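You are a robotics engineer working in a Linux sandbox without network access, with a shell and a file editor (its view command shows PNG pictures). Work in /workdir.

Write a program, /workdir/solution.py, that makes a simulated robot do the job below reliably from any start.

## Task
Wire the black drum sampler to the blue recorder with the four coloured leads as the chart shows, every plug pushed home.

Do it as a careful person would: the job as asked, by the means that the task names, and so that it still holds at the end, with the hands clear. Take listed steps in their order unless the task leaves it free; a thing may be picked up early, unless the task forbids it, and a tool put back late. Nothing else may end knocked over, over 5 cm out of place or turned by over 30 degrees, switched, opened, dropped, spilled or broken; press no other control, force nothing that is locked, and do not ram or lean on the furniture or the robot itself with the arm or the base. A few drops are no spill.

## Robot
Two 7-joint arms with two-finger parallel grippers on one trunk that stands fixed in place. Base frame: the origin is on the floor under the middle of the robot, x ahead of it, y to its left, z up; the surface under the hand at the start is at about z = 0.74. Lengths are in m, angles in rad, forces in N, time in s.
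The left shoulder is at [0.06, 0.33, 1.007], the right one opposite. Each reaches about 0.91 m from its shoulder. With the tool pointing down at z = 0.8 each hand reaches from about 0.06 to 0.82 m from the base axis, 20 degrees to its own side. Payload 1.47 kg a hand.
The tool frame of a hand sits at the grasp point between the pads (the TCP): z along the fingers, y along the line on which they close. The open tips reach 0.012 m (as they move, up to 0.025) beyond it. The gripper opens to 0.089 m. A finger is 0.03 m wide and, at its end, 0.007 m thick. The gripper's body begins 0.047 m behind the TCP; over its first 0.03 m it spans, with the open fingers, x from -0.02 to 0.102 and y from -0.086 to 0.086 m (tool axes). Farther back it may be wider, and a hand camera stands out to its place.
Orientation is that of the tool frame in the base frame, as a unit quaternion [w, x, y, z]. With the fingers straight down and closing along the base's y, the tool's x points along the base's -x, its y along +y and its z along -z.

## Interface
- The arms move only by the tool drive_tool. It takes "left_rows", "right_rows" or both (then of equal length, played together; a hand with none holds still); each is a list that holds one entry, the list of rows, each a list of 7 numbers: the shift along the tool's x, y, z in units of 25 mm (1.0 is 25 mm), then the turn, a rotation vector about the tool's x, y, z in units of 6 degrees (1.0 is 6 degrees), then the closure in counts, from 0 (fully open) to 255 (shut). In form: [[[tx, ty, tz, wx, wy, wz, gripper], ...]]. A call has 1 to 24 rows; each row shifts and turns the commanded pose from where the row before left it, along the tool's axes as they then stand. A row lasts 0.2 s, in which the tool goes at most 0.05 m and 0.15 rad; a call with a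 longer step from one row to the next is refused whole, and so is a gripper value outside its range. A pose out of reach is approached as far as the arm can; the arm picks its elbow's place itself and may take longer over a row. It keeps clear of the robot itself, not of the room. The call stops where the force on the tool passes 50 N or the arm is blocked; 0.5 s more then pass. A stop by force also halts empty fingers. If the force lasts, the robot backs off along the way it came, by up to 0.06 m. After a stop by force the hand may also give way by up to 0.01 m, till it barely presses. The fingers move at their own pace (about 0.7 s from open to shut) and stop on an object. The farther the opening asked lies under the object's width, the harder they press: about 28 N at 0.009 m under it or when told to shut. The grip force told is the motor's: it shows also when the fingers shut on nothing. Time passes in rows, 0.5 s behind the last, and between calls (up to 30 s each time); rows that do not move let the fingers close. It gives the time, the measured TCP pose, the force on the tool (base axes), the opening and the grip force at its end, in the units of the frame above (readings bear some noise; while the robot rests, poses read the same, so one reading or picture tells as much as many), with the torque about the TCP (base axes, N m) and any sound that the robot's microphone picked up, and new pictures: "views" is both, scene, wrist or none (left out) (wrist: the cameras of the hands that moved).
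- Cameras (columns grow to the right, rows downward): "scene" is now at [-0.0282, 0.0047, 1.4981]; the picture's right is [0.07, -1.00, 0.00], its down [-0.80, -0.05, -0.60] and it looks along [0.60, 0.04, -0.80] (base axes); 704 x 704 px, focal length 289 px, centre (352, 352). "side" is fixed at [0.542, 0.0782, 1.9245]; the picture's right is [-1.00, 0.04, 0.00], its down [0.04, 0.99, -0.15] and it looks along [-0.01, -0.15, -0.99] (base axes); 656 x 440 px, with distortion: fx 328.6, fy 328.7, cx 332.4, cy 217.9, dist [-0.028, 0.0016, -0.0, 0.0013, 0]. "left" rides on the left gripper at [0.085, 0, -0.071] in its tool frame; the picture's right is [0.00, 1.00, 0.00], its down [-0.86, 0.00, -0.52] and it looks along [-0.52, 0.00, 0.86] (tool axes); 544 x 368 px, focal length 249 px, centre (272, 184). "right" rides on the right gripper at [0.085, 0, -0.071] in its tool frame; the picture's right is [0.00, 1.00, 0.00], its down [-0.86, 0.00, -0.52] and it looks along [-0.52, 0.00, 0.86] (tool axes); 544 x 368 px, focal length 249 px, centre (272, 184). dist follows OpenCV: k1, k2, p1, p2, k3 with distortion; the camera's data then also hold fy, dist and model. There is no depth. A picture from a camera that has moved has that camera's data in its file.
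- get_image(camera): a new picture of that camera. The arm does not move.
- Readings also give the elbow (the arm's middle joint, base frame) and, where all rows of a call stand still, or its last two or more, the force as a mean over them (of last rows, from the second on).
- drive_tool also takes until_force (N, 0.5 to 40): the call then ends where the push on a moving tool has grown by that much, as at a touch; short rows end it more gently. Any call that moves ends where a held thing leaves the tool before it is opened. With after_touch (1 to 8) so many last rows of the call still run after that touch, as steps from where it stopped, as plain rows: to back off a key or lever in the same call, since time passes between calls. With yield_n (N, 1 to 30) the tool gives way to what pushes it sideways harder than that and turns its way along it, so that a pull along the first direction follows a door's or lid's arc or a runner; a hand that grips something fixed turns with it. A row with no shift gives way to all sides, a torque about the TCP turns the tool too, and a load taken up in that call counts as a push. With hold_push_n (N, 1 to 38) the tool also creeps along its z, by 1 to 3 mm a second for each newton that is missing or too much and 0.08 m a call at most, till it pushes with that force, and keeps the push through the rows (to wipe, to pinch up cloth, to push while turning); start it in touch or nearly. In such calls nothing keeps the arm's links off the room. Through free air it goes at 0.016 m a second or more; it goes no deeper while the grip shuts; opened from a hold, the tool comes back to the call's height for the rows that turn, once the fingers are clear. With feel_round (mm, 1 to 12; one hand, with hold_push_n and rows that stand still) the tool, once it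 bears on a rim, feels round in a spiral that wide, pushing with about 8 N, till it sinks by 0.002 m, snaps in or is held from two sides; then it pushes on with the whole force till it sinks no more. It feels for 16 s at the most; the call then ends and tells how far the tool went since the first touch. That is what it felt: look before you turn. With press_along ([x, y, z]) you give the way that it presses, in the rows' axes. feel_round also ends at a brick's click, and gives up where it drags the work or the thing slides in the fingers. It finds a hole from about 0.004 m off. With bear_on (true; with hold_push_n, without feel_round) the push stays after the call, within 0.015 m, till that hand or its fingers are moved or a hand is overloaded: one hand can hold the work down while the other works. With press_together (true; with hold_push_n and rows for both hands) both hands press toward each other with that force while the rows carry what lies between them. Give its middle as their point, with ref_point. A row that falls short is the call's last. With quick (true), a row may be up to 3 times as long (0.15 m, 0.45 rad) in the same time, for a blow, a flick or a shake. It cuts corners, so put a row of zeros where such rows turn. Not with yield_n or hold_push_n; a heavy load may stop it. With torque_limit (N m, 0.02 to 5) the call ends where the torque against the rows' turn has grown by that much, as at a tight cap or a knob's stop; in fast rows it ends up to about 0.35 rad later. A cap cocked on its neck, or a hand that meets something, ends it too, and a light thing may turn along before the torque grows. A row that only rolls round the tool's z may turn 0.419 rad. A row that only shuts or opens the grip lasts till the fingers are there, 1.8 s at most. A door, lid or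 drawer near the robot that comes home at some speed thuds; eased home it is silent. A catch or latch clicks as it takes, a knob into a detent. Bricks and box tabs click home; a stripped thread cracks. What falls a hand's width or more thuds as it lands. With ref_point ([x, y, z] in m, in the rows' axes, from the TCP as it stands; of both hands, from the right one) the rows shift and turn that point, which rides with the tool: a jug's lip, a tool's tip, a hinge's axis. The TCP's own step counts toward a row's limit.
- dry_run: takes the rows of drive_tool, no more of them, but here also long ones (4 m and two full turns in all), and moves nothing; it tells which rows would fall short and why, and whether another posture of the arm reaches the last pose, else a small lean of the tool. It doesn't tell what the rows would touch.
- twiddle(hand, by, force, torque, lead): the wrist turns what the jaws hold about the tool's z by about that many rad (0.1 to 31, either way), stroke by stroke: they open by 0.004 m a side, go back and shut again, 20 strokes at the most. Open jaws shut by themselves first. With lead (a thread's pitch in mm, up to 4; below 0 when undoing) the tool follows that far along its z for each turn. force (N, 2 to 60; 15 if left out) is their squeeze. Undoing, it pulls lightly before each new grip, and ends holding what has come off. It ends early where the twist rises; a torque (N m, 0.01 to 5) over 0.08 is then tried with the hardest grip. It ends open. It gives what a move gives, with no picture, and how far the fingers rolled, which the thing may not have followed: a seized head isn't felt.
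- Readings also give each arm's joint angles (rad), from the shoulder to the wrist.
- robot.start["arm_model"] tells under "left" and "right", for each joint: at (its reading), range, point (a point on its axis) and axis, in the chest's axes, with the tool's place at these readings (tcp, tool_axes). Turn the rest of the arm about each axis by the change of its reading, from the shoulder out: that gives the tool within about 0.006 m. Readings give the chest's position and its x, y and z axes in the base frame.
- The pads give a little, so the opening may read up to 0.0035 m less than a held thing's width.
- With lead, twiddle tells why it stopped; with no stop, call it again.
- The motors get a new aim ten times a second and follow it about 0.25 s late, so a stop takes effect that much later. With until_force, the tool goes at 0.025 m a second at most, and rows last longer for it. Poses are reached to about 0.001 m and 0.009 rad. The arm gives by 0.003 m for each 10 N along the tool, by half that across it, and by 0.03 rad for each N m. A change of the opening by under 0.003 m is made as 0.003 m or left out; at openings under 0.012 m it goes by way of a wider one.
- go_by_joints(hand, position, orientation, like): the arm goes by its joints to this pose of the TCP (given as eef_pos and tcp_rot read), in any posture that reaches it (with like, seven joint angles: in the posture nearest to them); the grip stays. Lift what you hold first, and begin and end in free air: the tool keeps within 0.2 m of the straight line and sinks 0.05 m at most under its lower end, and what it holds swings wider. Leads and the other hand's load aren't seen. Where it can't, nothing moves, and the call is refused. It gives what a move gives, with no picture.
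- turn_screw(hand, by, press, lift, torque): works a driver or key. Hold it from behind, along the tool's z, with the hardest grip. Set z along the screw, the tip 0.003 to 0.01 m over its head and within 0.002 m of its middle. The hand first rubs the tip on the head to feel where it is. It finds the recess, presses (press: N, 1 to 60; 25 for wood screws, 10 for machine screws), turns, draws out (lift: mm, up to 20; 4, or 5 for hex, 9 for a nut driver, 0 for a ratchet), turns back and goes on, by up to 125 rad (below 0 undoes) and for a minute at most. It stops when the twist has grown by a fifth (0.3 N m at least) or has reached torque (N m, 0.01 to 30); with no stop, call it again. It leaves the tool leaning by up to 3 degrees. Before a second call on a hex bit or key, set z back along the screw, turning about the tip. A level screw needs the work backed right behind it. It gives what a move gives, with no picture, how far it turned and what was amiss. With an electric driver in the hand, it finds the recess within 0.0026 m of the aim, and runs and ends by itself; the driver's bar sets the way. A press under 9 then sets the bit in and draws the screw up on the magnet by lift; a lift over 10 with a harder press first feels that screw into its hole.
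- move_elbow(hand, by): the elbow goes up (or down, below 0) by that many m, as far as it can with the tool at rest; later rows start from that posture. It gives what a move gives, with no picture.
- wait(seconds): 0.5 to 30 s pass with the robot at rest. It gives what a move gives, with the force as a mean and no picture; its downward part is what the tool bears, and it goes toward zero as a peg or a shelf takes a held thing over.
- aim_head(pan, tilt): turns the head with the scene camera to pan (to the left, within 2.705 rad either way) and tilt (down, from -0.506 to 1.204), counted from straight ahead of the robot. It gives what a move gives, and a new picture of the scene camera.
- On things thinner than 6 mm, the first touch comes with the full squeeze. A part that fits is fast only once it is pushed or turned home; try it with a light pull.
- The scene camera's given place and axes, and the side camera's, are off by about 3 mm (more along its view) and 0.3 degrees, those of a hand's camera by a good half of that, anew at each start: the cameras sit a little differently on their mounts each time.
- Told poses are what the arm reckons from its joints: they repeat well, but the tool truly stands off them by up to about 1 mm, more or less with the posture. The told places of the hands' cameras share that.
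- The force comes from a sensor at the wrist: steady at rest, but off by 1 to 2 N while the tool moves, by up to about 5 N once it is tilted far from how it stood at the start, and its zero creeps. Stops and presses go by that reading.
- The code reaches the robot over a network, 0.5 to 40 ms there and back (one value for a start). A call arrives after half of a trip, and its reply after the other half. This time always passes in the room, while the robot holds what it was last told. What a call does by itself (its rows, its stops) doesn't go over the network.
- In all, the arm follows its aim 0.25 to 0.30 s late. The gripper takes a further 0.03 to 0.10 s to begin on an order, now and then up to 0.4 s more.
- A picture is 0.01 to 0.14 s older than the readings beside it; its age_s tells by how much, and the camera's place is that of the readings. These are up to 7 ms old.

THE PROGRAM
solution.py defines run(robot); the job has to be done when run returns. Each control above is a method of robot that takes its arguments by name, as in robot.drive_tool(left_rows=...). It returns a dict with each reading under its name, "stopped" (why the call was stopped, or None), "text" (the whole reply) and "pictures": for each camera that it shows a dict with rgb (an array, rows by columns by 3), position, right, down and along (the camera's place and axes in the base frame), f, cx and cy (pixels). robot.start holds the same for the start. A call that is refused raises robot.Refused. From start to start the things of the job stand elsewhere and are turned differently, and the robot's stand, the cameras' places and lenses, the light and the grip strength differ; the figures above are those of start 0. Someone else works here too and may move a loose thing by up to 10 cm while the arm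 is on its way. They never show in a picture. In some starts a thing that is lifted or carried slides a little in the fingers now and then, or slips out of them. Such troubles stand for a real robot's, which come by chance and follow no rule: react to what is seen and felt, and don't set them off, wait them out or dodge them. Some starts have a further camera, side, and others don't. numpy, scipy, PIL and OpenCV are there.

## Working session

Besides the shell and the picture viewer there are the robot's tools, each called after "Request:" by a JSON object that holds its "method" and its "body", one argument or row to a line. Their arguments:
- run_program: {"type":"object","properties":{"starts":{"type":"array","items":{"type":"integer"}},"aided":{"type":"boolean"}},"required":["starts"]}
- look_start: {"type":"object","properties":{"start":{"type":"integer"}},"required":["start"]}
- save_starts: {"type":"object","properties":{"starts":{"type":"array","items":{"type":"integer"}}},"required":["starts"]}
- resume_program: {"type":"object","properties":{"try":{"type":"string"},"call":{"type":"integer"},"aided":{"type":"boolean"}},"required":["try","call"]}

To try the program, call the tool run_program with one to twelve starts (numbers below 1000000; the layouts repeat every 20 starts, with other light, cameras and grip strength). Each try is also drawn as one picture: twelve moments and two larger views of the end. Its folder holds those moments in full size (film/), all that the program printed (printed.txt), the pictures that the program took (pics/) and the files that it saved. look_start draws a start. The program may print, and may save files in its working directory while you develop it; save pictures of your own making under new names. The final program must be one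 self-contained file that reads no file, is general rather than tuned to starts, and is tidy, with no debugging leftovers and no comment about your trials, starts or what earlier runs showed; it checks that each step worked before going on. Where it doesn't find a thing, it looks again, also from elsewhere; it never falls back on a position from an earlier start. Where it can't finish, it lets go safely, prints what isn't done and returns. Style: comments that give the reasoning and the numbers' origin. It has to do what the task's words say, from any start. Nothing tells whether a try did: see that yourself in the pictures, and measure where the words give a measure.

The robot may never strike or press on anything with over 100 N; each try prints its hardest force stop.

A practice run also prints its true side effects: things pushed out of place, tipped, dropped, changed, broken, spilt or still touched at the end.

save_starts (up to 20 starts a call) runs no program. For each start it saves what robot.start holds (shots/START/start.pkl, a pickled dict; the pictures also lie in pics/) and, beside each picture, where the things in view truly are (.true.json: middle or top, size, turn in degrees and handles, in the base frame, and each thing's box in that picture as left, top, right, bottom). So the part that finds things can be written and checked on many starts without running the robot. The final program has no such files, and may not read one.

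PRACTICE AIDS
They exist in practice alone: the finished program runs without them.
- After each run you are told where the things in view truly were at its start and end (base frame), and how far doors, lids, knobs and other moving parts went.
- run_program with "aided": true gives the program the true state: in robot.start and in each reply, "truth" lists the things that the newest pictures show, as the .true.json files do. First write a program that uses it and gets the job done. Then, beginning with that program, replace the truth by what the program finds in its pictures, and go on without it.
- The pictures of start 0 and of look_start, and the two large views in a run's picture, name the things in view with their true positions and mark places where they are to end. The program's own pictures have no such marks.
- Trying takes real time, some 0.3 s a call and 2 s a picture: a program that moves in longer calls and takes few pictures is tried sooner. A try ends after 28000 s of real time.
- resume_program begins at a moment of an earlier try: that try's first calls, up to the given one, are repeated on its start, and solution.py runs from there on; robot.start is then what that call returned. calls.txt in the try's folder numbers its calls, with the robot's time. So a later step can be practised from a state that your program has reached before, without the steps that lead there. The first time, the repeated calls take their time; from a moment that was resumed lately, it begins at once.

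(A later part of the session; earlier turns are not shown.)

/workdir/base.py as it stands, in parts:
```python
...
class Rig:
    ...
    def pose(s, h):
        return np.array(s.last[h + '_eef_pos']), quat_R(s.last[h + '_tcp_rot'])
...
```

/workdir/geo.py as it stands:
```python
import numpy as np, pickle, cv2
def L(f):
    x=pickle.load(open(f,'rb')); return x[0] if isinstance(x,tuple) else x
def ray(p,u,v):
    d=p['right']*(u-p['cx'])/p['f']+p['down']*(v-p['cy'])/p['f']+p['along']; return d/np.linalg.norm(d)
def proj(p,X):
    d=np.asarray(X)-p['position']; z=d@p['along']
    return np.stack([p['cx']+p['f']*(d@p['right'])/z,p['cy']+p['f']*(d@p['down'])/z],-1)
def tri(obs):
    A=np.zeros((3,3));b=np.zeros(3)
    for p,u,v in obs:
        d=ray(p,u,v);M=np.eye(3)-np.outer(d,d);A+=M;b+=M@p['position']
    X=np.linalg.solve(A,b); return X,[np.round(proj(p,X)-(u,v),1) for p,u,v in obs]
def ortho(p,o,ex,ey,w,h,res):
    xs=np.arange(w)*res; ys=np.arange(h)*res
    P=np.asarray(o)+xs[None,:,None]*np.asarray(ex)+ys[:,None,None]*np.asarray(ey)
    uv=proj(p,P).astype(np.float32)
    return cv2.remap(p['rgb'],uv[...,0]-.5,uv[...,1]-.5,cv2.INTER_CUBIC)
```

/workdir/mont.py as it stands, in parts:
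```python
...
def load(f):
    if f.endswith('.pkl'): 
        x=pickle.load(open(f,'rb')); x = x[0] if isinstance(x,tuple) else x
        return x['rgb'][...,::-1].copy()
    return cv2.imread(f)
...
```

Request:
{"method": "run_program", "body": {
  "starts": [12,13,14,15,16,17,18,19],
  "aided": true
}}

```text
start 12: the program ran to its end; ended at 36 s after 23 calls; force stops 0; side effects: none; picture: runs/007_start12/film.png
truly, at the start (base frame, m): red lead middle [0.623, 0.512, 0.742]; red plug middle [0.767, 0.479, 0.747], turned -114.0 degrees; red plug middle [0.744, 0.427, 0.747], turned -114.0 degrees; yellow lead middle [0.695, -0.168, 0.743]; yellow plug middle [0.845, -0.173, 0.747], turned -115.0 degrees; yellow plug middle [0.822, -0.223, 0.747], turned -115.0 degrees; green lead middle [0.553, 0.396, 0.743]; green plug middle [0.693, 0.353, 0.747], turned -118.0 degrees; green plug middle [0.667, 0.303, 0.747], turned -118.0 degrees; white lead middle [0.631, -0.317, 0.743]; white plug middle [0.777, -0.296, 0.747], turned -93.0 degrees; white plug middle [0.774, -0.352, 0.747], turned -93.0 degrees; gold pickup middle [0.566, -0.7, 0.755], turned -90.0 degrees; black pickup middle [0.566, -0.61, 0.755], turned -90.0 degrees; pickup ring middle [0.676, -0.7, 0.744], turned -90.0 degrees; pickup ring middle [0.676, -0.61, 0.744], turned -90.0 degrees
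truly, at the end (base frame, m): red lead middle [0.623, 0.512, 0.742]; red plug middle [0.767, 0.479, 0.747], turned -114.0 degrees; red plug middle [0.744, 0.427, 0.747], turned -114.0 degrees; yellow lead middle [0.695, -0.168, 0.743]; yellow plug middle [0.822, -0.223, 0.747], turned -115.0 degrees; green lead middle [0.553, 0.396, 0.743]; green plug middle [0.693, 0.353, 0.747], turned -118.0 degrees; green plug middle [0.667, 0.303, 0.747], turned -118.0 degrees; white lead middle [0.631, -0.317, 0.743]; white plug middle [0.777, -0.296, 0.747], turned -93.0 degrees; white plug middle [0.774, -0.352, 0.747], turned -93.0 degrees; wiring chart middle [0.929, 0.199, 0.873], turned -91.0 degrees
left [-0.675, -0.304, -0.077, 2.028, -0.023, 1.417, -2.585] 6.3
right [-0.688, -0.304, -0.068, 2.026, -0.017, 1.421, -2.59] 12.7
coarse 0.69 0.0507028112449799
left [-0.696, -0.302, -0.058, 2.025, -0.014, 1.417, -2.592] 27.4

start 13: the program ran to its end; ended at 30 s after 23 calls; force stops 0; side effects: none; picture: runs/007_start13/film.png
truly, at the start (base frame, m): red lead middle [0.528, 0.382, 0.743]; red plug middle [0.672, 0.406, 0.747], turned -89.0 degrees; red plug middle [0.673, 0.351, 0.747], turned -89.0 degrees; yellow lead middle [0.443, -0.279, 0.743]; yellow plug middle [0.589, -0.258, 0.747], turned -93.0 degrees; yellow plug middle [0.586, -0.314, 0.747], turned -93.0 degrees; green lead middle [0.438, 0.303, 0.743]; green plug middle [0.586, 0.299, 0.747], turned -100.0 degrees; green plug middle [0.572, 0.245, 0.747], turned -103.0 degrees; white lead middle [0.584, -0.338, 0.743]; white plug middle [0.732, -0.315, 0.747], turned -116.0 degrees; white plug middle [0.707, -0.365, 0.747], turned -116.0 degrees; black pickup middle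 [0.466, -0.66, 0.755], turned -90.0 degrees; gold pickup middle [0.466, -0.75, 0.755], turned -90.0 degrees; pickup ring middle [0.576, -0.66, 0.744], turned -90.0 degrees; pickup ring middle [0.576, -0.75, 0.744], turned -90.0 degrees
truly, at the end (base frame, m): red lead middle [0.528, 0.382, 0.743]; red plug middle [0.672, 0.406, 0.747], turned -89.0 degrees; red plug middle [0.673, 0.351, 0.747], turned -89.0 degrees; yellow lead middle [0.443, -0.279, 0.743]; yellow plug middle [0.589, -0.258, 0.747], turned -93.0 degrees; yellow plug middle [0.586, -0.314, 0.747], turned -93.0 degrees; green lead middle [0.438, 0.303, 0.743]; green plug middle [0.586, 0.299, 0.747], turned -100.0 degrees; green plug middle [0.572, 0.245, 0.747], turned -103.0 degrees; white lead middle [0.584, -0.338, 0.743]; white plug middle [0.732, -0.315, 0.747], turned -116.0 degrees; white plug middle [0.707, -0.365, 0.747], turned -116.0 degrees; wiring chart middle [0.825, 0.169, 0.873], turned -90.0 degrees
left [-0.682, -0.304, -0.073, 2.026, -0.021, 1.417, -2.59] 2.3
right [-0.684, -0.305, -0.072, 2.028, -0.019, 1.415, -2.587] 8.5
coarse 0.588 0.0225010128291694
left [-0.684, -0.305, -0.066, 2.03, -0.023, 1.415, -2.585] 22.6

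start 14: the program ran to its end; ended at 28 s after 23 calls; force stops 0; side effects: none; picture: runs/007_start14/film.png
truly, at the start (base frame, m): red lead middle [0.518, 0.545, 0.743]; red plug middle [0.665, 0.555, 0.747], turned -97.0 degrees; red plug middle [0.658, 0.5, 0.747], turned -97.0 degrees; yellow lead middle [0.387, -0.122, 0.743]; yellow plug middle [0.533, -0.109, 0.747], turned -96.0 degrees; yellow plug middle [0.528, -0.164, 0.747], turned -96.0 degrees; green lead middle [0.366, 0.285, 0.743]; green plug middle [0.482, 0.376, 0.747], turned -63.0 degrees; green plug middle [0.508, 0.326, 0.747], turned -63.0 degrees; white lead middle [0.456, -0.285, 0.743]; white plug middle [0.6, -0.255, 0.747], turned -89.0 degrees; white plug middle [0.601, -0.311, 0.747], turned -89.0 degrees; wiring chart middle [0.774, 0.206, 0.873], turned -89.0 degrees
truly, at the end (base frame, m): red lead middle [0.518, 0.545, 0.743]; red plug middle [0.665, 0.555, 0.747], turned -97.0 degrees; red plug middle [0.658, 0.5, 0.747], turned -97.0 degrees; yellow lead middle [0.387, -0.122, 0.743]; yellow plug middle [0.533, -0.109, 0.747], turned -96.0 degrees; yellow plug middle [0.528, -0.164, 0.747], turned -96.0 degrees; green lead middle [0.366, 0.285, 0.743]; green plug middle [0.482, 0.376, 0.747], turned -63.0 degrees; green plug middle [0.508, 0.326, 0.747], turned -63.0 degrees; white lead middle [0.456, -0.285, 0.743]; white plug middle [0.6, -0.255, 0.747], turned -89.0 degrees; white plug middle [0.601, -0.311, 0.747], turned -89.0 degrees; wiring chart middle [0.774, 0.206, 0.873], turned -89.0 degrees
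left [-0.684, -0.304, -0.068, 2.026, -0.023, 1.415, -2.588] 3.2
right [-0.675, -0.302, -0.077, 2.025, -0.024, 1.421, -2.587] 5.8
coarse 0.5369999999999999 0.11491263356379634
left [-0.689, -0.305, -0.068, 2.026, -0.019, 1.419, -2.594] 19.6

start 15: the program ran to its end; ended at 29 s after 23 calls; force stops 0; side effects: none; picture: runs/007_start15/film.png
truly, at the start (base frame, m): red lead middle [0.35, 0.43, 0.743]; red plug middle [0.492, 0.467, 0.747], turned -86.0 degrees; red plug middle [0.496, 0.411, 0.747], turned -86.0 degrees; yellow lead middle [0.287, -0.125, 0.742]; yellow plug middle [0.432, -0.102, 0.747], turned -92.0 degrees; yellow plug middle [0.43, -0.157, 0.747], turned -92.0 degrees; green lead middle [0.338, 0.258, 0.743]; green plug middle [0.469, 0.325, 0.747], turned -74.0 degrees; green plug middle [0.485, 0.272, 0.747], turned -74.0 degrees; white lead middle [0.503, -0.238, 0.743]; white plug middle [0.648, -0.264, 0.747], turned -111.0 degrees; white plug middle [0.628, -0.316, 0.747], turned -111.0 degrees; wiring chart middle [0.724, 0.101, 0.873], turned -87.0 degrees
truly, at the end (base frame, m): red lead middle [0.35, 0.43, 0.743]; red plug middle [0.492, 0.467, 0.747], turned -86.0 degrees; red plug middle [0.496, 0.411, 0.747], turned -86.0 degrees; yellow lead middle [0.287, -0.125, 0.742]; yellow plug middle [0.432, -0.102, 0.747], turned -92.0 degrees; yellow plug middle [0.43, -0.157, 0.747], turned -92.0 degrees; green lead middle [0.338, 0.258, 0.743]; green plug middle [0.469, 0.325, 0.747], turned -74.0 degrees; green plug middle [0.485, 0.272, 0.747], turned -74.0 degrees; white lead middle [0.503, -0.238, 0.743]; white plug middle [0.648, -0.264, 0.747], turned -111.0 degrees; white plug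 middle [0.628, -0.316, 0.747], turned -111.0 degrees; wiring chart middle [0.724, 0.101, 0.873], turned -87.0 degrees
left [-0.682, -0.302, -0.075, 2.025, -0.019, 1.421, -2.59] 2.3
right [-0.679, -0.307, -0.075, 2.032, -0.021, 1.414, -2.587] 5.5
coarse 0.49499999999999994 0.1080797342192691
left [-0.674, -0.305, -0.077, 2.028, -0.021, 1.419, -2.587] 19.5

start 16: the program ran to its end; ended at 30 s after 23 calls; force stops 0; side effects: none; picture: runs/007_start16/film.png
truly, at the start (base frame, m): red lead middle [0.424, 0.391, 0.743]; red plug middle [0.561, 0.445, 0.747], turned -80.0 degrees; red plug middle [0.571, 0.39, 0.747], turned -80.0 degrees; yellow lead middle [0.438, -0.202, 0.743]; yellow plug middle [0.58, -0.241, 0.747], turned -116.0 degrees; yellow plug middle [0.555, -0.291, 0.747], turned -116.0 degrees; green lead middle [0.497, 0.269, 0.743]; green plug middle [0.643, 0.279, 0.747], turned -97.0 degrees; green plug middle [0.637, 0.223, 0.747], turned -97.0 degrees; white lead middle [0.476, -0.357, 0.743]; white plug middle [0.619, -0.39, 0.747], turned -114.0 degrees; white plug middle [0.597, -0.441, 0.747], turned -114.0 degrees; wiring chart middle [0.828, 0.125, 0.873], turned -90.0 degrees
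truly, at the end (base frame, m): red lead middle [0.424, 0.391, 0.743]; red plug middle [0.561, 0.445, 0.747], turned -80.0 degrees; red plug middle [0.571, 0.39, 0.747], turned -80.0 degrees; yellow lead middle [0.438, -0.202, 0.743]; yellow plug middle [0.58, -0.241, 0.747], turned -116.0 degrees; yellow plug middle [0.555, -0.291, 0.747], turned -116.0 degrees; green lead middle [0.497, 0.269, 0.743]; green plug middle [0.643, 0.279, 0.747], turned -97.0 degrees; green plug middle [0.637, 0.223, 0.747], turned -97.0 degrees; white lead middle [0.476, -0.357, 0.743]; white plug middle [0.619, -0.39, 0.747], turned -114.0 degrees; white plug middle [0.597, -0.441, 0.747], turned -114.0 degrees; wiring chart middle [0.828, 0.125, 0.873], turned -90.0 degrees
left [-0.679, -0.302, -0.075, 2.025, -0.024, 1.421, -2.592] 2.4
right [-0.674, -0.304, -0.08, 2.026, -0.023, 1.419, -2.588] 5.5
coarse 0.6 0.008822864321607962
left [-0.695, -0.302, -0.068, 2.025, -0.016, 1.419, -2.594] 20.5

start 17: the program ran to its end; ended at 33 s after 23 calls; force stops 0; side effects: none; picture: runs/007_start17/film.png
truly, at the start (base frame, m): red lead middle [0.439, 0.316, 0.743]; red plug middle [0.585, 0.336, 0.747], turned -93.0 degrees; red plug middle [0.582, 0.281, 0.747], turned -93.0 degrees; yellow lead middle [0.375, -0.315, 0.743]; yellow plug middle [0.514, -0.362, 0.747], turned -119.0 degrees; yellow plug middle [0.487, -0.411, 0.747], turned -119.0 degrees; green lead middle [0.341, 0.189, 0.742]; green plug middle [0.482, 0.147, 0.747], turned -117.0 degrees; green plug middle [0.457, 0.098, 0.747], turned -117.0 degrees; white lead middle [0.501, -0.448, 0.743]; white plug middle [0.651, -0.439, 0.747], turned -117.0 degrees; white plug middle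 [0.626, -0.488, 0.747], turned -117.0 degrees; wiring chart middle [0.775, 0.037, 0.873], turned -92.0 degrees
truly, at the end (base frame, m): red lead middle [0.439, 0.316, 0.743]; red plug middle [0.585, 0.336, 0.747], turned -93.0 degrees; red plug middle [0.582, 0.281, 0.747], turned -93.0 degrees; yellow lead middle [0.375, -0.315, 0.743]; yellow plug middle [0.514, -0.362, 0.747], turned -119.0 degrees; yellow plug middle [0.487, -0.411, 0.747], turned -119.0 degrees; green lead middle [0.341, 0.189, 0.742]; green plug middle [0.482, 0.147, 0.747], turned -117.0 degrees; green plug middle [0.457, 0.098, 0.747], turned -117.0 degrees; white lead middle [0.501, -0.448, 0.743]; white plug middle [0.651, -0.439, 0.747], turned -117.0 degrees; white plug middle [0.626, -0.488, 0.747], turned -117.0 degrees; wiring chart middle [0.775, 0.037, 0.873], turned -92.0 degrees
left [-0.677, -0.307, -0.073, 2.03, -0.024, 1.414, -2.587] 3.0
right [-0.674, -0.304, -0.079, 2.026, -0.023, 1.419, -2.59] 6.1
coarse 0.546 -0.08183671036948746
left [-0.693, -0.302, -0.061, 2.025, -0.014, 1.417, -2.594] 23.9

start 18: the program ran to its end; ended at 35 s after 23 calls; force stops 0; side effects: none; picture: runs/007_start18/film.png
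truly, at the start (base frame, m): red lead middle [0.66, 0.383, 0.743]; red plug middle [0.789, 0.452, 0.747], turned -73.0 degrees; red plug middle [0.806, 0.399, 0.747], turned -73.0 degrees; yellow lead middle [0.591, -0.321, 0.743]; yellow plug middle [0.724, -0.258, 0.747], turned -76.0 degrees; yellow plug middle [0.738, -0.313, 0.747], turned -76.0 degrees; green lead middle [0.446, 0.323, 0.742]; green plug middle [0.592, 0.317, 0.747], turned -104.0 degrees; green plug middle [0.583, 0.268, 0.747], turned -101.0 degrees; white lead middle [0.671, -0.506, 0.743]; white plug middle [0.773, -0.399, 0.747], turned -54.0 degrees; white plug middle [0.805, -0.445, 0.747], turned -54.0 degrees; black pickup middle [0.516, -0.66, 0.755], turned -90.0 degrees; gold pickup middle [0.516, -0.75, 0.755], turned -90.0 degrees
truly, at the end (base frame, m): red lead middle [0.66, 0.383, 0.743]; red plug middle [0.789, 0.452, 0.747], turned -73.0 degrees; red plug middle [0.806, 0.399, 0.747], turned -73.0 degrees; yellow lead middle [0.591, -0.321, 0.743]; yellow plug middle [0.724, -0.258, 0.747], turned -76.0 degrees; yellow plug middle [0.738, -0.313, 0.747], turned -76.0 degrees; green lead middle [0.446, 0.323, 0.742]; green plug middle [0.592, 0.317, 0.747], turned -104.0 degrees; green plug middle [0.583, 0.268, 0.747], turned -101.0 degrees; white lead middle [0.671, -0.506, 0.743]; white plug middle [0.773, -0.399, 0.747], turned -54.0 degrees; white plug middle [0.805, -0.445, 0.747], turned -54.0 degrees; wiring chart middle [0.879, 0.125, 0.873], turned -89.0 degrees
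left [-0.681, -0.302, -0.077, 2.026, -0.021, 1.419, -2.594] 2.8
right [-0.651, -0.305, -0.098, 2.03, -0.03, 1.415, -2.58] 9.0
coarse 0.633 0.006143939393939327
left [-0.731, -0.305, -0.03, 2.028, -0.01, 1.417, -2.599] 26.0

start 19: the program ran to its end; ended at 34 s after 23 calls; force stops 0; side effects: none; picture: runs/007_start19/film.png
truly, at the start (base frame, m): red lead middle [0.511, 0.473, 0.742]; red plug middle [0.655, 0.444, 0.747], turned -113.0 degrees; red plug middle [0.634, 0.393, 0.747], turned -113.0 degrees; yellow lead middle [0.549, -0.261, 0.743]; yellow plug middle [0.696, -0.264, 0.747], turned -102.0 degrees; yellow plug middle [0.684, -0.319, 0.747], turned -102.0 degrees; green lead middle [0.424, 0.359, 0.743]; green plug middle [0.559, 0.298, 0.747], turned -125.0 degrees; green plug middle [0.527, 0.253, 0.747], turned -125.0 degrees; white lead middle [0.472, -0.411, 0.743]; white plug middle [0.619, -0.398, 0.747], turned -96.0 degrees; white plug middle [0.613, -0.454, 0.747], turned -96.0 degrees; black pickup middle [0.416, -0.66, 0.755], turned -90.0 degrees; wiring chart middle [0.782, 0.14, 0.873], turned -89.0 degrees; gold pickup middle [0.416, -0.75, 0.755], turned -90.0 degrees; pickup ring middle [0.526, -0.66, 0.744], turned -90.0 degrees
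truly, at the end (base frame, m): red lead middle [0.511, 0.473, 0.742]; red plug middle [0.655, 0.444, 0.747], turned -113.0 degrees; red plug middle [0.634, 0.393, 0.747], turned -113.0 degrees; yellow lead middle [0.549, -0.261, 0.743]; yellow plug middle [0.696, -0.264, 0.747], turned -102.0 degrees; yellow plug middle [0.684, -0.319, 0.747], turned -102.0 degrees; green lead middle [0.424, 0.359, 0.743]; green plug middle [0.559, 0.298, 0.747], turned -125.0 degrees; green plug middle [0.527, 0.253, 0.747], turned -125.0 degrees; white lead middle [0.472, -0.411, 0.743]; white plug middle [0.619, -0.398, 0.747], turned -96.0 degrees; white plug middle [0.613, -0.454, 0.747], turned -96.0 degrees; wiring chart middle [0.782, 0.14, 0.873], turned -89.0 degrees
left [-0.677, -0.305, -0.073, 2.028, -0.023, 1.417, -2.585] 2.8
right [-0.642, -0.304, -0.105, 2.026, -0.031, 1.417, -2.576] 9.0
coarse 0.546 0.009739299610894939
left [-0.689, -0.304, -0.061, 2.026, -0.019, 1.419, -2.587] 26.1
```

```bash
cd /workdir; mkdir -p sv; for s in $(seq 0 19); do cp runs/00[67]_start$s/survey.pkl sv/$s.pkl; done; python3 -c "
from geo import *
ims=[]
for s in (10,12,4):
    d=pickle.load(open(f'sv/{s}.pkl','rb'))
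    ims.append(np.vstack([d[k]['pic']['rgb'][::-1,::-1] for k in ('chart','left_j1','left_far','right_far')]))
cv2.imwrite('tmp/m.png',np.hstack(ims)[...,::-1])
"
```

```text
(no output)
```

View /workdir/tmp/m.png

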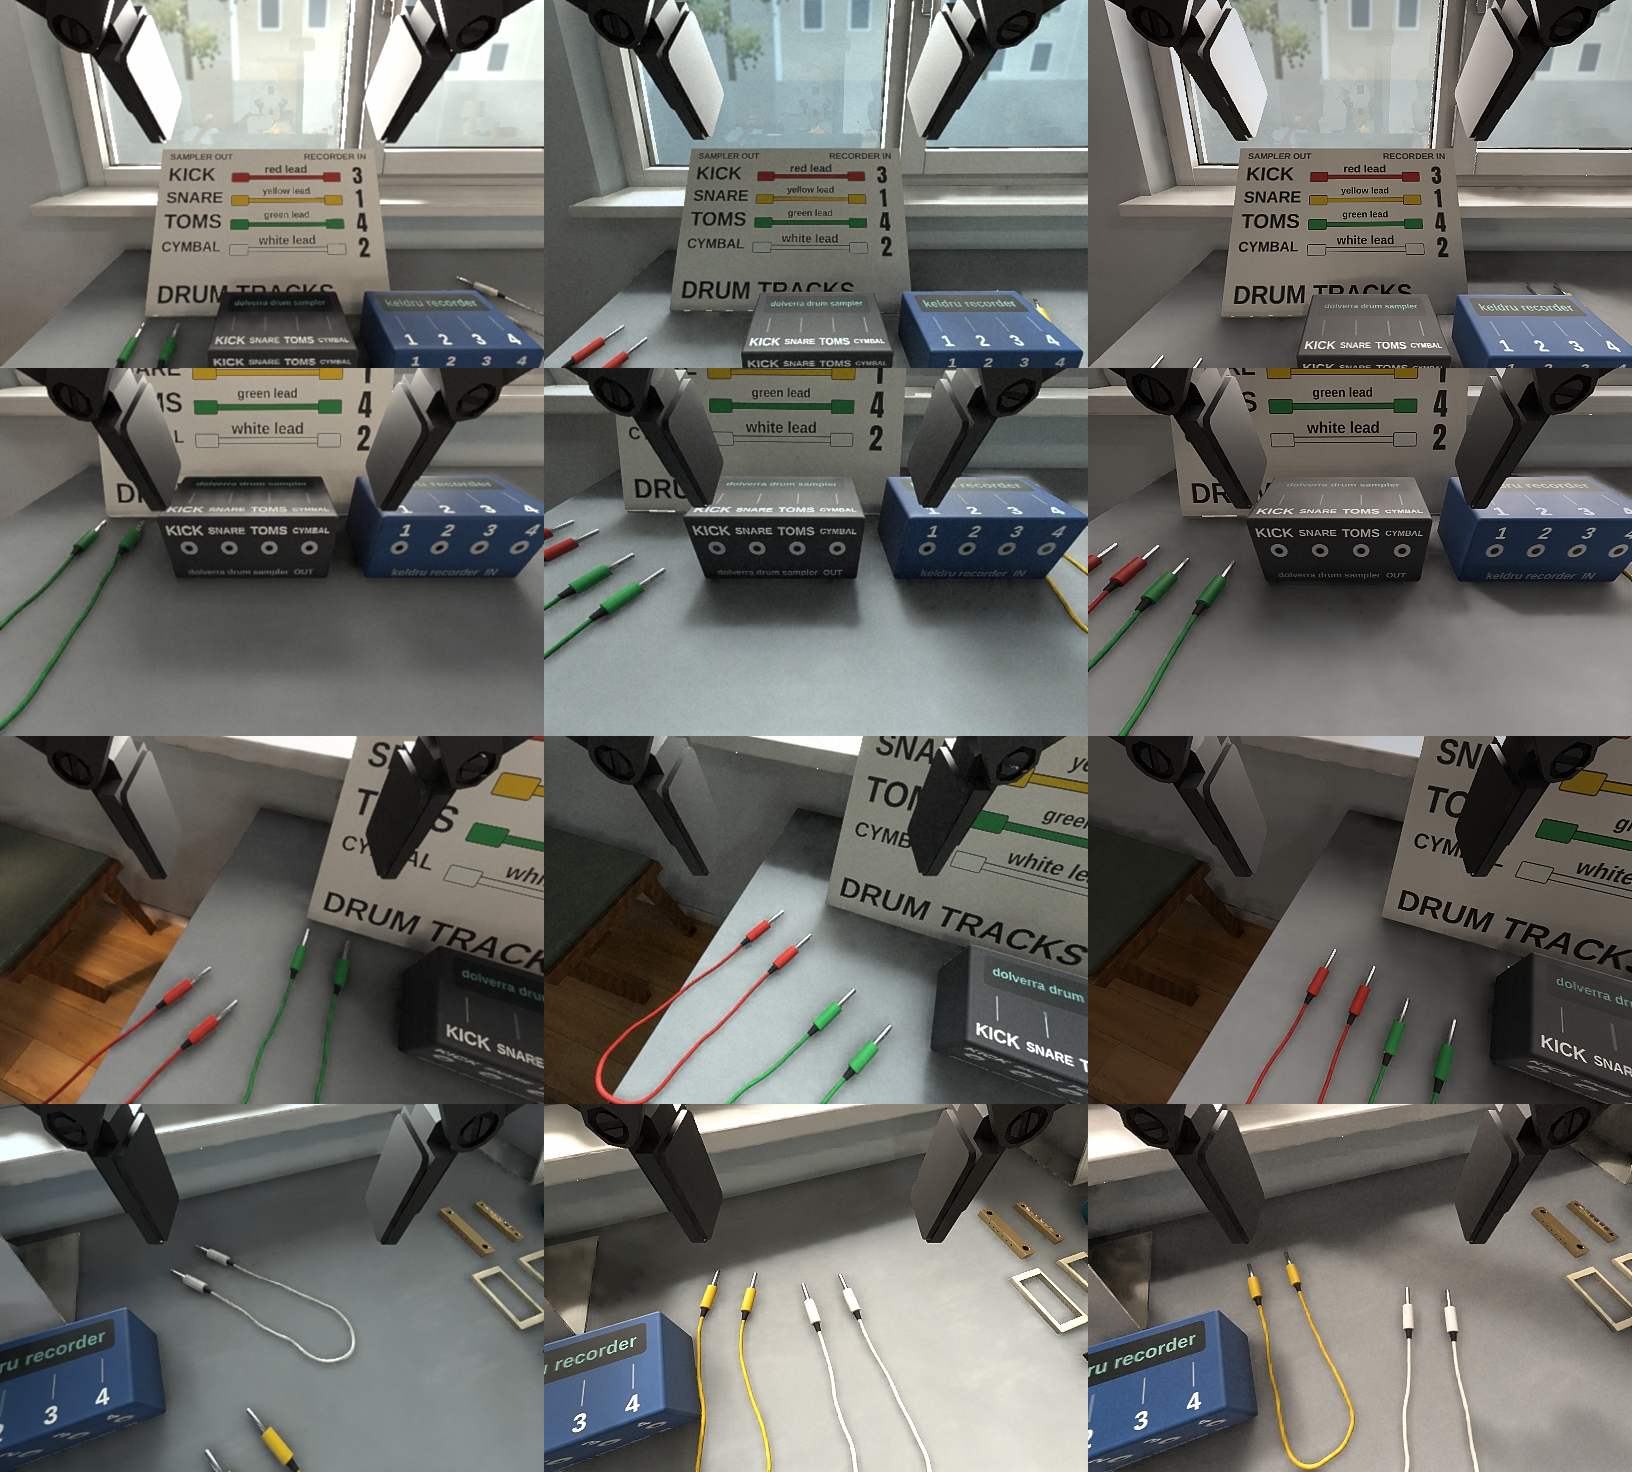

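```bash
cd /workdir; mkdir -p src; cat > src/a_head.py <<'EOF'
"""Wires the drum sampler to the recorder with four leads, as the chart on the table shows.

The head camera finds the recorder; the hand cameras then measure the jacks and read the chart.
Each plug is found on the table, gripped by its barrel, measured in the fingers, pushed into its
jack until it stands against the panel, and checked.  A plug that can't be gripped where it lies
is first drawn into the open by its cord.  Lengths are in m, angles in rad, forces in N.
"""
import itertools

import cv2
import numpy as np
from scipy import ndimage
from scipy.optimize import least_squares, linear_sum_assignment, minimize
from scipy.spatial.transform import Rotation

# ---------------------------------------------------------------------------------------------
# Sizes of the things.  The table's height is the task's; the rest was measured in the hand
# cameras' pictures and by touch.
TABLE_Z = 0.74
JACK_Z = TABLE_Z + 0.045        # the jacks' axes
JACK_PITCH = 0.040
RING_R, HOLE_R = 0.0085, 0.004  # the bright ring round a jack, and the dark disc in it
BOX_WIDTH, BOX_DEPTH, BOX_TOP = 0.170, 0.092, TABLE_Z + 0.082
BOX_SPACING = 0.21              # middle to middle; only used to aim the first look
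CHART_WIDTH, CHART_HEIGHT, CHART_LEAN = 0.42, 0.265, 0.26

# A plug, along its axis from the tail where the cord leaves it: black strain relief, coloured
# barrel, metal pin.
RELIEF_END, BARREL_END, PLUG_LENGTH = 0.013, 0.047, 0.076
BARREL_R, PIN_R, CORD_R = 0.007, 0.0032, 0.002
CORD_LENGTH = 0.42
PLUG_Z = TABLE_Z + BARREL_R     # axis of a plug that lies on the table
COLOURS = ("red", "yellow", "green", "white")

X, Y, Z = np.eye(3)


def heading(yaw):
    """The level unit vector at this angle from the base's x."""
    return np.array([np.cos(yaw), np.sin(yaw), 0.0])


def wrap(angle):
    return (angle + np.pi) % (2 * np.pi) - np.pi


def ramp(value, low, high):
    """0 at low and beyond, 1 at high and beyond, a straight line between."""
    return np.clip((value - low) / (high - low), 0.0, 1.0)


EOF
cat > src/b_view.py <<'EOF'
# ---------------------------------------------------------------------------------------------
# Pictures

class View:
    """A picture with its camera's place, white-balanced on the grey table."""

    def __init__(self, picture):
        self.position = np.array(picture["position"], float)
        self.axes = np.array([picture[k] for k in ("right", "down", "along")], float)
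        self.f = picture["f"]
        self.centre = np.array([picture["cx"], picture["cy"]]) - 0.5
        self.rgb = picture["rgb"].astype(np.float32)
        self.rgb /= self._cast()

    def _cast(self):
        """The commonest tint among the well-lit pixels: that of the table, walls and chart."""
        pixels = cv2.blur(self.rgb, (5, 5))[::4, ::4].reshape(-1, 3) + 1
        pixels = pixels[(pixels[:, 1] > 0.7 * np.median(pixels[:, 1])) & (pixels.max(1) < 250)]
        if len(pixels) == 0:
            return np.ones(3, np.float32)
        tint = np.log(pixels / pixels[:, 1:2])
        middle = np.zeros(3)
        for reach in (0.45, 0.25, 0.15):
            near = np.linalg.norm(tint - middle, axis=1) < reach
            if near.any():
                middle = np.median(tint[near], axis=0)
        return np.exp(middle).astype(np.float32)

    def project(self, points):
        local = (np.asarray(points) - self.position) @ self.axes.T
        return self.centre + self.f * local[..., :2] / np.maximum(local[..., 2:], 1e-3)

    def on_level(self, pixels, z):
        """Where the rays of these pixels meet the level plane at z."""
        flat = (np.asarray(pixels, float) - self.centre) / self.f
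        rays = flat @ self.axes[:2] + self.axes[2]
        return self.position + rays * (z - self.position[2]) / rays[..., 2:]

    def sees(self, points):
        pixels = self.project(points)
        return np.all((pixels > 1) & (pixels < np.array(self.rgb.shape[1::-1]) - 2), axis=-1)

    def sample(self, points):
        """The colours seen at these points (any array of them)."""
        pixels = self.project(points).astype(np.float32)
        grid = pixels if pixels.ndim == 3 else pixels.reshape(1, -1, 2)
        colours = cv2.remap(self.rgb, grid, None, cv2.INTER_LINEAR, borderMode=cv2.BORDER_REPLICATE)
        return colours.reshape(*pixels.shape[:-1], 3)


def plane_grid(middle, across, down, width, height, step):
    """Points of a rectangle in space, as the rows and columns of a straightened picture."""
    u = np.arange(-width / 2, width / 2 + step / 2, step)
    v = np.arange(-height / 2, height / 2 + step / 2, step)
    return middle + u[None, :, None] * across + v[:, None, None] * down


def tints(rgb):
    """How red, yellow, green and blue each colour is: about 0 for grey, 0.3 to 0.7 for a lead."""
    red, green, blue = np.moveaxis(rgb, -1, 0) / (rgb.max(-1) + 12.0)
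    return {"red": red - green - np.abs(green - blue),
            "yellow": green - blue - 1.5 * np.maximum(np.abs(red - green - 0.15) - 0.12, 0.0),
            "green": green - np.maximum(red, blue),
            "blue": blue - red}


EOF
cat > src/c_boxes.py <<'EOF'
# ---------------------------------------------------------------------------------------------
# The two boxes and the chart

class Panel:
    """A box's front with its row of four jacks, numbered from the left."""

    def __init__(self, x, y, z, yaw):
        self.middle = np.array([x, y, z])
        self.yaw = yaw
        self.inward = heading(yaw)
        self.left = heading(yaw + np.pi / 2)

    def jack(self, index):
        return self.middle + (1.5 - index) * JACK_PITCH * self.left

    def jacks(self):
        return np.array([self.jack(i) for i in range(4)])


def find_recorder(view):
    """The middle of the recorder's front, to a few cm, from its blue; None if it isn't seen."""
    step = 0.003
    grid = plane_grid(np.array([0.62, 0.0, JACK_Z]), -Y, -X, 1.3, 0.7, step)
    blue = ((tints(view.sample(grid))["blue"] > 0.27) & view.sees(grid)).astype(np.uint8)
    # Closing joins what lettering and glare cut apart.
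    blue = cv2.morphologyEx(blue, cv2.MORPH_OPEN, np.ones((2, 2)))
    blue = cv2.morphologyEx(blue, cv2.MORPH_CLOSE, np.ones((7, 7)))
    _, _, stats, _ = cv2.connectedComponentsWithStats(blue)
    for column, row, width, height, area in sorted(stats[1:].tolist(), key=lambda s: -s[4]):
        if 0.7 < width * step / BOX_WIDTH < 1.5 and area * step ** 2 > 0.004:
            # The blob's near edge is the box's foot, which lies lower than the plane of the grid.
            foot = view.project(grid[row + height - 1, column + width // 2])
            return view.on_level(foot, TABLE_Z) + (JACK_Z - TABLE_Z) * Z
    return None


def ring_match(grey, step):
    """Correlation of a straightened picture of a panel with a jack's ring, at every pixel."""
    half = int(round(1.3 * RING_R / step))
    radius = np.hypot(*np.mgrid[-half:half + 1, -half:half + 1]) * step
    ring = ramp(radius, HOLE_R - 0.001, HOLE_R + 0.001) * ramp(radius, RING_R + 0.001, RING_R - 0.001)
    match = cv2.matchTemplate(grey.astype(np.float32), ring.astype(np.float32), cv2.TM_CCOEFF_NORMED)
    return np.pad(match, half, constant_values=-1)


def peak_point(score, grid, row, column):
    """The point in space of a peak of the score, between the pixels (top of a parabola)."""
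    point = grid[row, column].copy()
    for dr, dc in ((1, 0), (0, 1)):
        before, here, after = (score[row + k * dr, column + k * dc] for k in (-1, 0, 1))
        shift = 0.5 * (before - after) / min(before - 2 * here + after, -1e-6)
        point += np.clip(shift, -1, 1) * (grid[row + dr, column + dc] - grid[row, column])
    return point


def find_jack_rows(view, about):
    """The pixels of each whole row of four jacks near this point, by the box's name."""
    step = 0.0005
    grid = plane_grid(about, -Y, -Z, 0.56, 0.11, step)
    score = ring_match(view.sample(grid).mean(-1), step)
    peaks = (score == ndimage.maximum_filter(score, 21)) & (score > 0.55) & view.sees(grid)
    pixels = np.array([view.project(peak_point(score, grid, r, c)) for r, c in zip(*np.nonzero(peaks))])
    quality = score[peaks]
    if len(pixels) < 4:
        return {}
    # At the jacks' height, a true row is straight and has the jacks' pitch; letters don't.
    points = view.on_level(pixels, JACK_Z)
    rows = {}
    for first, last in itertools.permutations(range(len(points)), 2):
        span = points[first] - points[last]
        if abs(np.linalg.norm(span) - 3 * JACK_PITCH) > 0.005 or span[1] < 2.6 * JACK_PITCH:
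            continue
        expected = points[first] - np.outer(np.arange(4) / 3, span)
        distance = np.linalg.norm(expected[:, None] - points[None], axis=-1)
        if distance.min(1).max() > 0.004:
            continue
        members = distance.argmin(1)
        paint = np.median(view.sample((expected[1:] + expected[:-1]) / 2), axis=0)
        name = "recorder" if tints(paint)["blue"] > 0.27 else "sampler"
        if name not in rows or quality[members].mean() > rows[name][0]:
            rows[name] = quality[members].mean(), pixels[members]
    return {name: row[1] for name, row in rows.items()}


def fit_panel(sightings):
    """The panel that explains these (view, four pixels) pairs best."""
    def misfit(pose):
        jacks = Panel(*pose).jacks()
        errors = [(view.project(jacks) - pixels).ravel() for view, pixels in sightings]
        # The known height steadies the depth: 2 mm (the camera's error) counts as half a pixel.
        return np.append(np.concatenate(errors), (pose[2] - JACK_Z) / 0.004)

    view, pixels = sightings[0]
    start = np.append(view.on_level(pixels, JACK_Z).mean(0), 0.0)
    return Panel(*least_squares(misfit, start, x_scale=[0.001, 0.001, 0.001, 0.01]).x)


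def glyph(ink):
    """The writing in a patch of ink strengths, cut out and stretched to one size; or None."""
    labels, count = ndimage.label(ink > 0.45 * np.percentile(ink, 98))
    sizes = np.bincount(labels.ravel())
    sizes[0] = 0
    if count == 0:
        return None
    rows, columns = np.nonzero(sizes[labels] > 0.12 * sizes.max())
    cut = ink[rows.min():rows.max() + 1, columns.min():columns.max() + 1].astype(np.float32)
    cut = cv2.GaussianBlur(cv2.resize(cut, (64, 24), interpolation=cv2.INTER_AREA), (0, 0), 1.5)
    cut -= cut.mean()
    return cut / (np.linalg.norm(cut) + 1e-9)


def panel_labels(view, panel):
    """The white writing over each of the four jacks."""
    labels = []
    for jack in panel.jacks():
        grid = plane_grid(jack + 0.0205 * Z, -panel.left, -Z, JACK_PITCH - 0.001, 0.019, 0.0004)
        grey = view.sample(grid).mean(-1)
        labels.append(glyph(grey - np.percentile(grey, 25)))
    return labels


def match_writing(on_chart, on_panel):
    """For each text of the chart the jack with the same text; None unless that is clear."""
    if any(g is None for g in on_chart + on_panel):
        return None
    likeness = np.array([[np.sum(a * b) for b in on_panel] for a in on_chart])
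    totals = sorted((likeness[range(4), order].sum(), order) for order in itertools.permutations(range(4)))
    (second, _), (best, order) = totals[-2:]
    return order if best > 1.4 and best - second > 0.2 else None


def read_chart(view, about, labels):
    """Reads the chart that stands near this point.

    Each row has the name of a sampler jack, a bar in a lead's colour and the number of a
    recorder jack.  Names and numbers are told by their likeness to the writing on the panels.
    Returns ({colour: {box: jack index}}, middle of the bars), or None.
    """
    step = 0.001
    up = Z * np.cos(CHART_LEAN) + X * np.sin(CHART_LEAN)
    grid = plane_grid(about, -Y, -up, 0.76, 0.36, step)
    rgb = view.sample(grid)
    tint = tints(rgb)
    bars = {}
    for colour in COLOURS[:3]:
        _, _, stats, _ = cv2.connectedComponentsWithStats((tint[colour] > 0.2).astype(np.uint8))
        fitting = [s for s in stats[1:] if 0.13 < s[2] * step < 0.3 and s[3] * step < 0.05]
        if not fitting:
            return None
        column, row, width, height, _ = max(fitting, key=lambda s: s[4])
        bars[colour] = column, column + width, row + height / 2
    left, right, _ = np.median(list(bars.values()), axis=0)
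    length = right - left
    grey = rgb.mean(-1).astype(np.float32)
    ink = 1 - grey / (cv2.morphologyEx(grey, cv2.MORPH_CLOSE, np.ones((21, 21))) + 1)

    def strip(row, pitch, start, end):
        """The ink of a row between two places that are counted in bar lengths from the bar's left."""
        return ink[max(int(row - 0.48 * pitch), 0):int(row + 0.48 * pitch),
                   max(int(left + start * length), 0):int(left + end * length)]

    # The white bar is only outlined.  It is the row that fills a gap between the coloured ones,
    # or else the neighbouring row that has a number.
    levels = sorted(bar[2] for bar in bars.values())
    pitch = np.diff(levels).min()
    free = [row for row in (levels[0] - pitch, levels[0] + pitch, levels[1] + pitch, levels[2] + pitch)
            if np.abs(row - np.array(levels)).min() > 0.5 * pitch and pitch < row < len(ink) - pitch]
    if not free:
        return None
    rows = {colour: bar[2] for colour, bar in bars.items()}
    rows["white"] = max(free, key=lambda row: (strip(row, pitch, 1.05, 1.3) > 0.3).any(1).sum())
    names = match_writing([glyph(strip(rows[c], 0.8 * pitch, -0.62, -0.03)) for c in COLOURS], labels["sampler"])
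    numbers = match_writing([glyph(strip(rows[c], pitch, 1.05, 1.27)) for c in COLOURS], labels["recorder"])
    if names is None or numbers is None:
        return None
    wiring = {c: {"sampler": names[i], "recorder": numbers[i]} for i, c in enumerate(COLOURS)}
    return wiring, grid[int(np.mean(list(rows.values()))), int(left + length / 2)]


EOF
cat > t_boxes.py <<'EOF'
import pickle, glob
exec(''.join(open(f).read() for f in sorted(glob.glob('src/[abc]_*.py'))))
np.set_printoptions(precision=4, suppress=True)
_mw=match_writing
def match_writing(a,b):
    if any(g is None for g in a+b): print('none',end=' '); return None
    l=np.array([[np.sum(x*y) for y in b] for x in a]); t=sorted(l[range(4),o].sum() for o in itertools.permutations(range(4)))
    print('(%.2f %.2f)'%(t[-1],t[-1]-t[-2]),end=' '); G.append(np.hstack(a+b)); return _mw(a,b)
G=[]; out={}
for s in range(20):
    d=pickle.load(open(f'sv/{s}.pkl','rb'))
    c=find_recorder(View(d['head']['pic'])); print(s,c[:2].round(3),end=' ')
    about=c+0.105*Y; P={}; labels={}
    for h in ('right','left'):
        S={'sampler':[],'recorder':[]}
        for k in ('_j1','_j2'):
            v=View(d[h+k]['pic'])
            for n,px in find_jack_rows(v,about).items(): S[n].append((v,px))
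        for n in S:
            if not S[n]: print(h,n,'MISSING'); continue
            P[n]=fit_panel(S[n]); print(len(S[n]),(P[n].middle*1000).round(1),'%.1f'%np.degrees(P[n].yaw),end=' ')
            v=min((v for v,_ in S[n]),key=lambda v:abs(v.position[1]-P[n].middle[1])); labels[n]=panel_labels(v,P[n])
    out[s]={n:[*P[n].middle,P[n].yaw] for n in P}
    r=read_chart(View(d['chart']['pic']),P['sampler'].middle+[0.17,0,0.12],labels)
    tr=[t['centre'] for k in d for t in d[k]['truth'] if t['name']=='wiring chart']
    print(r and ([(v['sampler'],v['recorder']) for v in r[0].values()]==[(0,2),(1,0),(2,3),(3,1)], (r[1]-tr[0]).round(3)), (tr[0]-P['sampler'].middle).round(3)[:2])
pickle.dump(out,open('sv/panels.pkl','wb'))
G=np.vstack(G); cv2.imwrite('tmp/m.png',np.clip(G*2500+80,0,255))
EOF
python3 t_boxes.py
```

```text
0 [ 0.599 -0.119] 2 [586.8 102.4 783.5] -0.1 2 [ 586.2 -107.6  783.8] -0.1 2 [591.9 106.2 785.7] -0.1 2 [ 591.3 -103.8  785.9] -0.1 (2.12 0.47) (3.10 0.45) (True, array([-0.057, -0.029,  0.043])) [0.23  0.001]
1 [ 0.647 -0.122] 2 [638.8 107.1 782.9] -0.1 2 [ 638.3 -102.7  783.1] -0.0 2 [644.3 103.2 784.1] 0.1 2 [ 643.  -107.1  785.6] -0.0 (2.46 0.66) (3.02 0.43) (True, array([-0.056, -0.033,  0.044])) [0.23  0.007]
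2 [ 0.548 -0.173] 2 [539.3  57.5 785.2] -0.0 2 [ 540.2 -152.4  784.2] 0.0 2 [543.4  52.  783.5] -0.1 2 [ 542.6 -157.8  784. ] -0.0 (2.64 0.90) (3.03 0.26) (True, array([-0.061, -0.035,  0.044])) [0.235 0.023]
3 [ 0.595 -0.113] 2 [586.4 105.7 786. ] 0.0 1 [ 586.1 -104.9  786.4] -0.0 2 [590.7 105.  786.3] 0.0 1 [ 590.4 -104.8  786.9] 0.1 (2.33 0.66) (2.82 0.36) (True, array([-0.063, -0.022,  0.046])) [ 0.236 -0.009]
4 [ 0.538 -0.122] 2 [537.8 105.6 786.4] 0.1 2 [ 538.  -104.4  786.6] 0.1 2 [539.6 104.3 786.3] 0.0 2 [ 539.1 -105.5  786.8] 0.1 (3.28 1.25) (2.70 0.47) (True, array([-0.062, -0.033,  0.044])) [0.234 0.04 ]
5 [ 0.538 -0.122] 1 [541.4 107.7 782.9] -0.3 2 [ 543.  -102.2  781.3] -0.1 1 [541.1 106.2 785.9] 0.1 2 [ 540.7 -103.1  786. ] 0.0 (2.67 0.86) (2.98 0.61) (True, array([-0.059, -0.035,  0.044])) [0.232 0.001]
6 [ 0.49  -0.221] 2 [491.4   6.4 782.2] 0.0 2 [ 491.3 -203.8  782.1] -0.1 2 [492.2   6.2 784.4] -0.2 2 [ 491.9 -203.5  784.1] -0.1 (1.99 0.44) (2.81 0.43) (True, array([-0.062, -0.028,  0.044])) [0.236 0.019]
7 [ 0.586 -0.227] 2 [588.9   4.8 785.1] 0.0 2 [ 590.4 -204.4  784.3] 0.2 2 [592.3   4.  782.3] 0.3 2 [ 593.3 -206.8  782. ] 0.1 (2.68 0.86) (3.03 0.26) (True, array([-0.062, -0.032,  0.044])) [0.236 0.021]
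8 [ 0.49  -0.071] 2 [491.6 155.2 782.2] 0.2 2 [490.2 -55.  783.8] 0.1 2 [494.6 156.  783.4] 0.4 2 [494.8 -54.5 784.5] 0.2 (2.35 0.78) (3.16 0.35) (True, array([-0.065, -0.035,  0.046])) [0.239 0.032]
9 [ 0.589 -0.065] 1 [594.2 154.3 781. ] 0.5 2 [594.4 -54.8 781.8] 0.5 2 [588.8 153.4 786.4] 0.0 2 [588.4 -56.7 786.7] -0.1 (2.07 0.45) (3.09 0.34) (True, array([-0.062, -0.037,  0.043])) [0.234 0.04 ]
10 [ 0.691 -0.007] 2 [690.5 205.9 784.8] -0.1 2 [690.1  -3.9 784.8] -0.0 2 [689.7 204.  784.3] 0.0 2 [690.   -6.  784.2] 0.1 (2.78 1.19) (2.79 0.24) (True, array([-0.057, -0.032,  0.041])) [0.229 0.018]
11 [ 0.49  -0.068] 2 [489.8 156.8 784. ] 0.0 2 [490.8 -53.  783.1] 0.1 2 [487.4 156.4 788.4] -0.0 2 [487.9 -53.8 787.4] -0.2 (2.20 0.68) (2.87 0.34) (True, array([-0.062, -0.031,  0.044])) [0.235 0.019]
12 [ 0.691 -0.065] 2 [691.  154.1 786.2] -0.1 2 [691.  -56.3 785.6] -0.2 2 [691.  156.6 785.7] 0.0 2 [692.5 -53.8 784.2] -0.1 (2.32 0.65) (2.94 0.57) (True, array([-0.065, -0.031,  0.044])) [0.238 0.042]
13 [ 0.589 -0.116] 2 [588.8 107.4 783.5] 0.0 2 [ 588.5 -102.6  783.8] -0.0 2 [591.6 104.8 784.5] -0.1 2 [ 591.1 -105.6  784.6] -0.2 (2.79 1.07) (2.94 0.35) (True, array([-0.06 , -0.036,  0.043])) [0.233 0.064]
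14 [ 0.532 -0.007] 2 [539.8 204.  783.7] -0.2 2 [540.4  -6.  782.5] -0.2 2 [539.8 204.7 785.7] 0.0 2 [540.   -5.5 785.5] -0.1 (2.75 1.00) (3.05 0.39) (True, array([-0.061, -0.027,  0.044])) [0.234 0.001]
15 [ 0.487 -0.062] 2 [490.4 154.8 783. ] 0.4 1 [491.  -54.8 783.4] 0.5 2 [490.9 153.8 785.6] 0.0 1 [490.8 -56.5 785.6] -0.1 (2.99 0.98) (2.56 0.32) (True, array([-0.06 , -0.015,  0.043])) [ 0.233 -0.053]
16 [ 0.596 -0.119] 2 [591.8 105.1 784.8] -0.0 2 [ 591.4 -105.1  784.8] -0.1 2 [592.2 104.9 783.3] 0.2 2 [ 591.8 -105.4  784.4] 0.1 (3.43 1.45) (2.51 0.36) (True, array([-0.062, -0.031,  0.045])) [0.236 0.02 ]
17 [ 0.544 -0.218] 2 [540.7   6.5 783. ] 0.1 2 [ 540.8 -203.7  783.5] 0.1 2 [542.6   4.8 784. ] -0.1 2 [ 541.6 -205.6  784.4] -0.2 (2.48 0.78) (2.84 0.45) (True, array([-0.059, -0.033,  0.043])) [0.232 0.032]
18 [ 0.634 -0.116] 2 [638.7 107.  785.5] 0.1 2 [ 638.8 -104.2  785. ] -0.2 2 [638.9 106.1 784.5] 0.0 2 [ 638.6 -104.7  784.5] -0.2 (3.23 1.42) (2.86 0.41) (True, array([-0.067, -0.031,  0.043])) [0.24  0.019]
19 [ 0.541 -0.119] 2 [538.1 105.1 786.3] 0.2 2 [ 538.6 -104.9  786.4] 0.1 2 [542.1 103.9 783.5] 0.1 2 [ 542.1 -105.8  784.1] 0.2 (3.24 1.38) (2.93 0.46) (True, array([-0.066, -0.034,  0.046])) [0.24  0.036][ WARN:0@9.381] global loadsave.cpp:1063 imwrite_ Unsupported depth image for selected encoder is fallbacked to CV_8U.
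```

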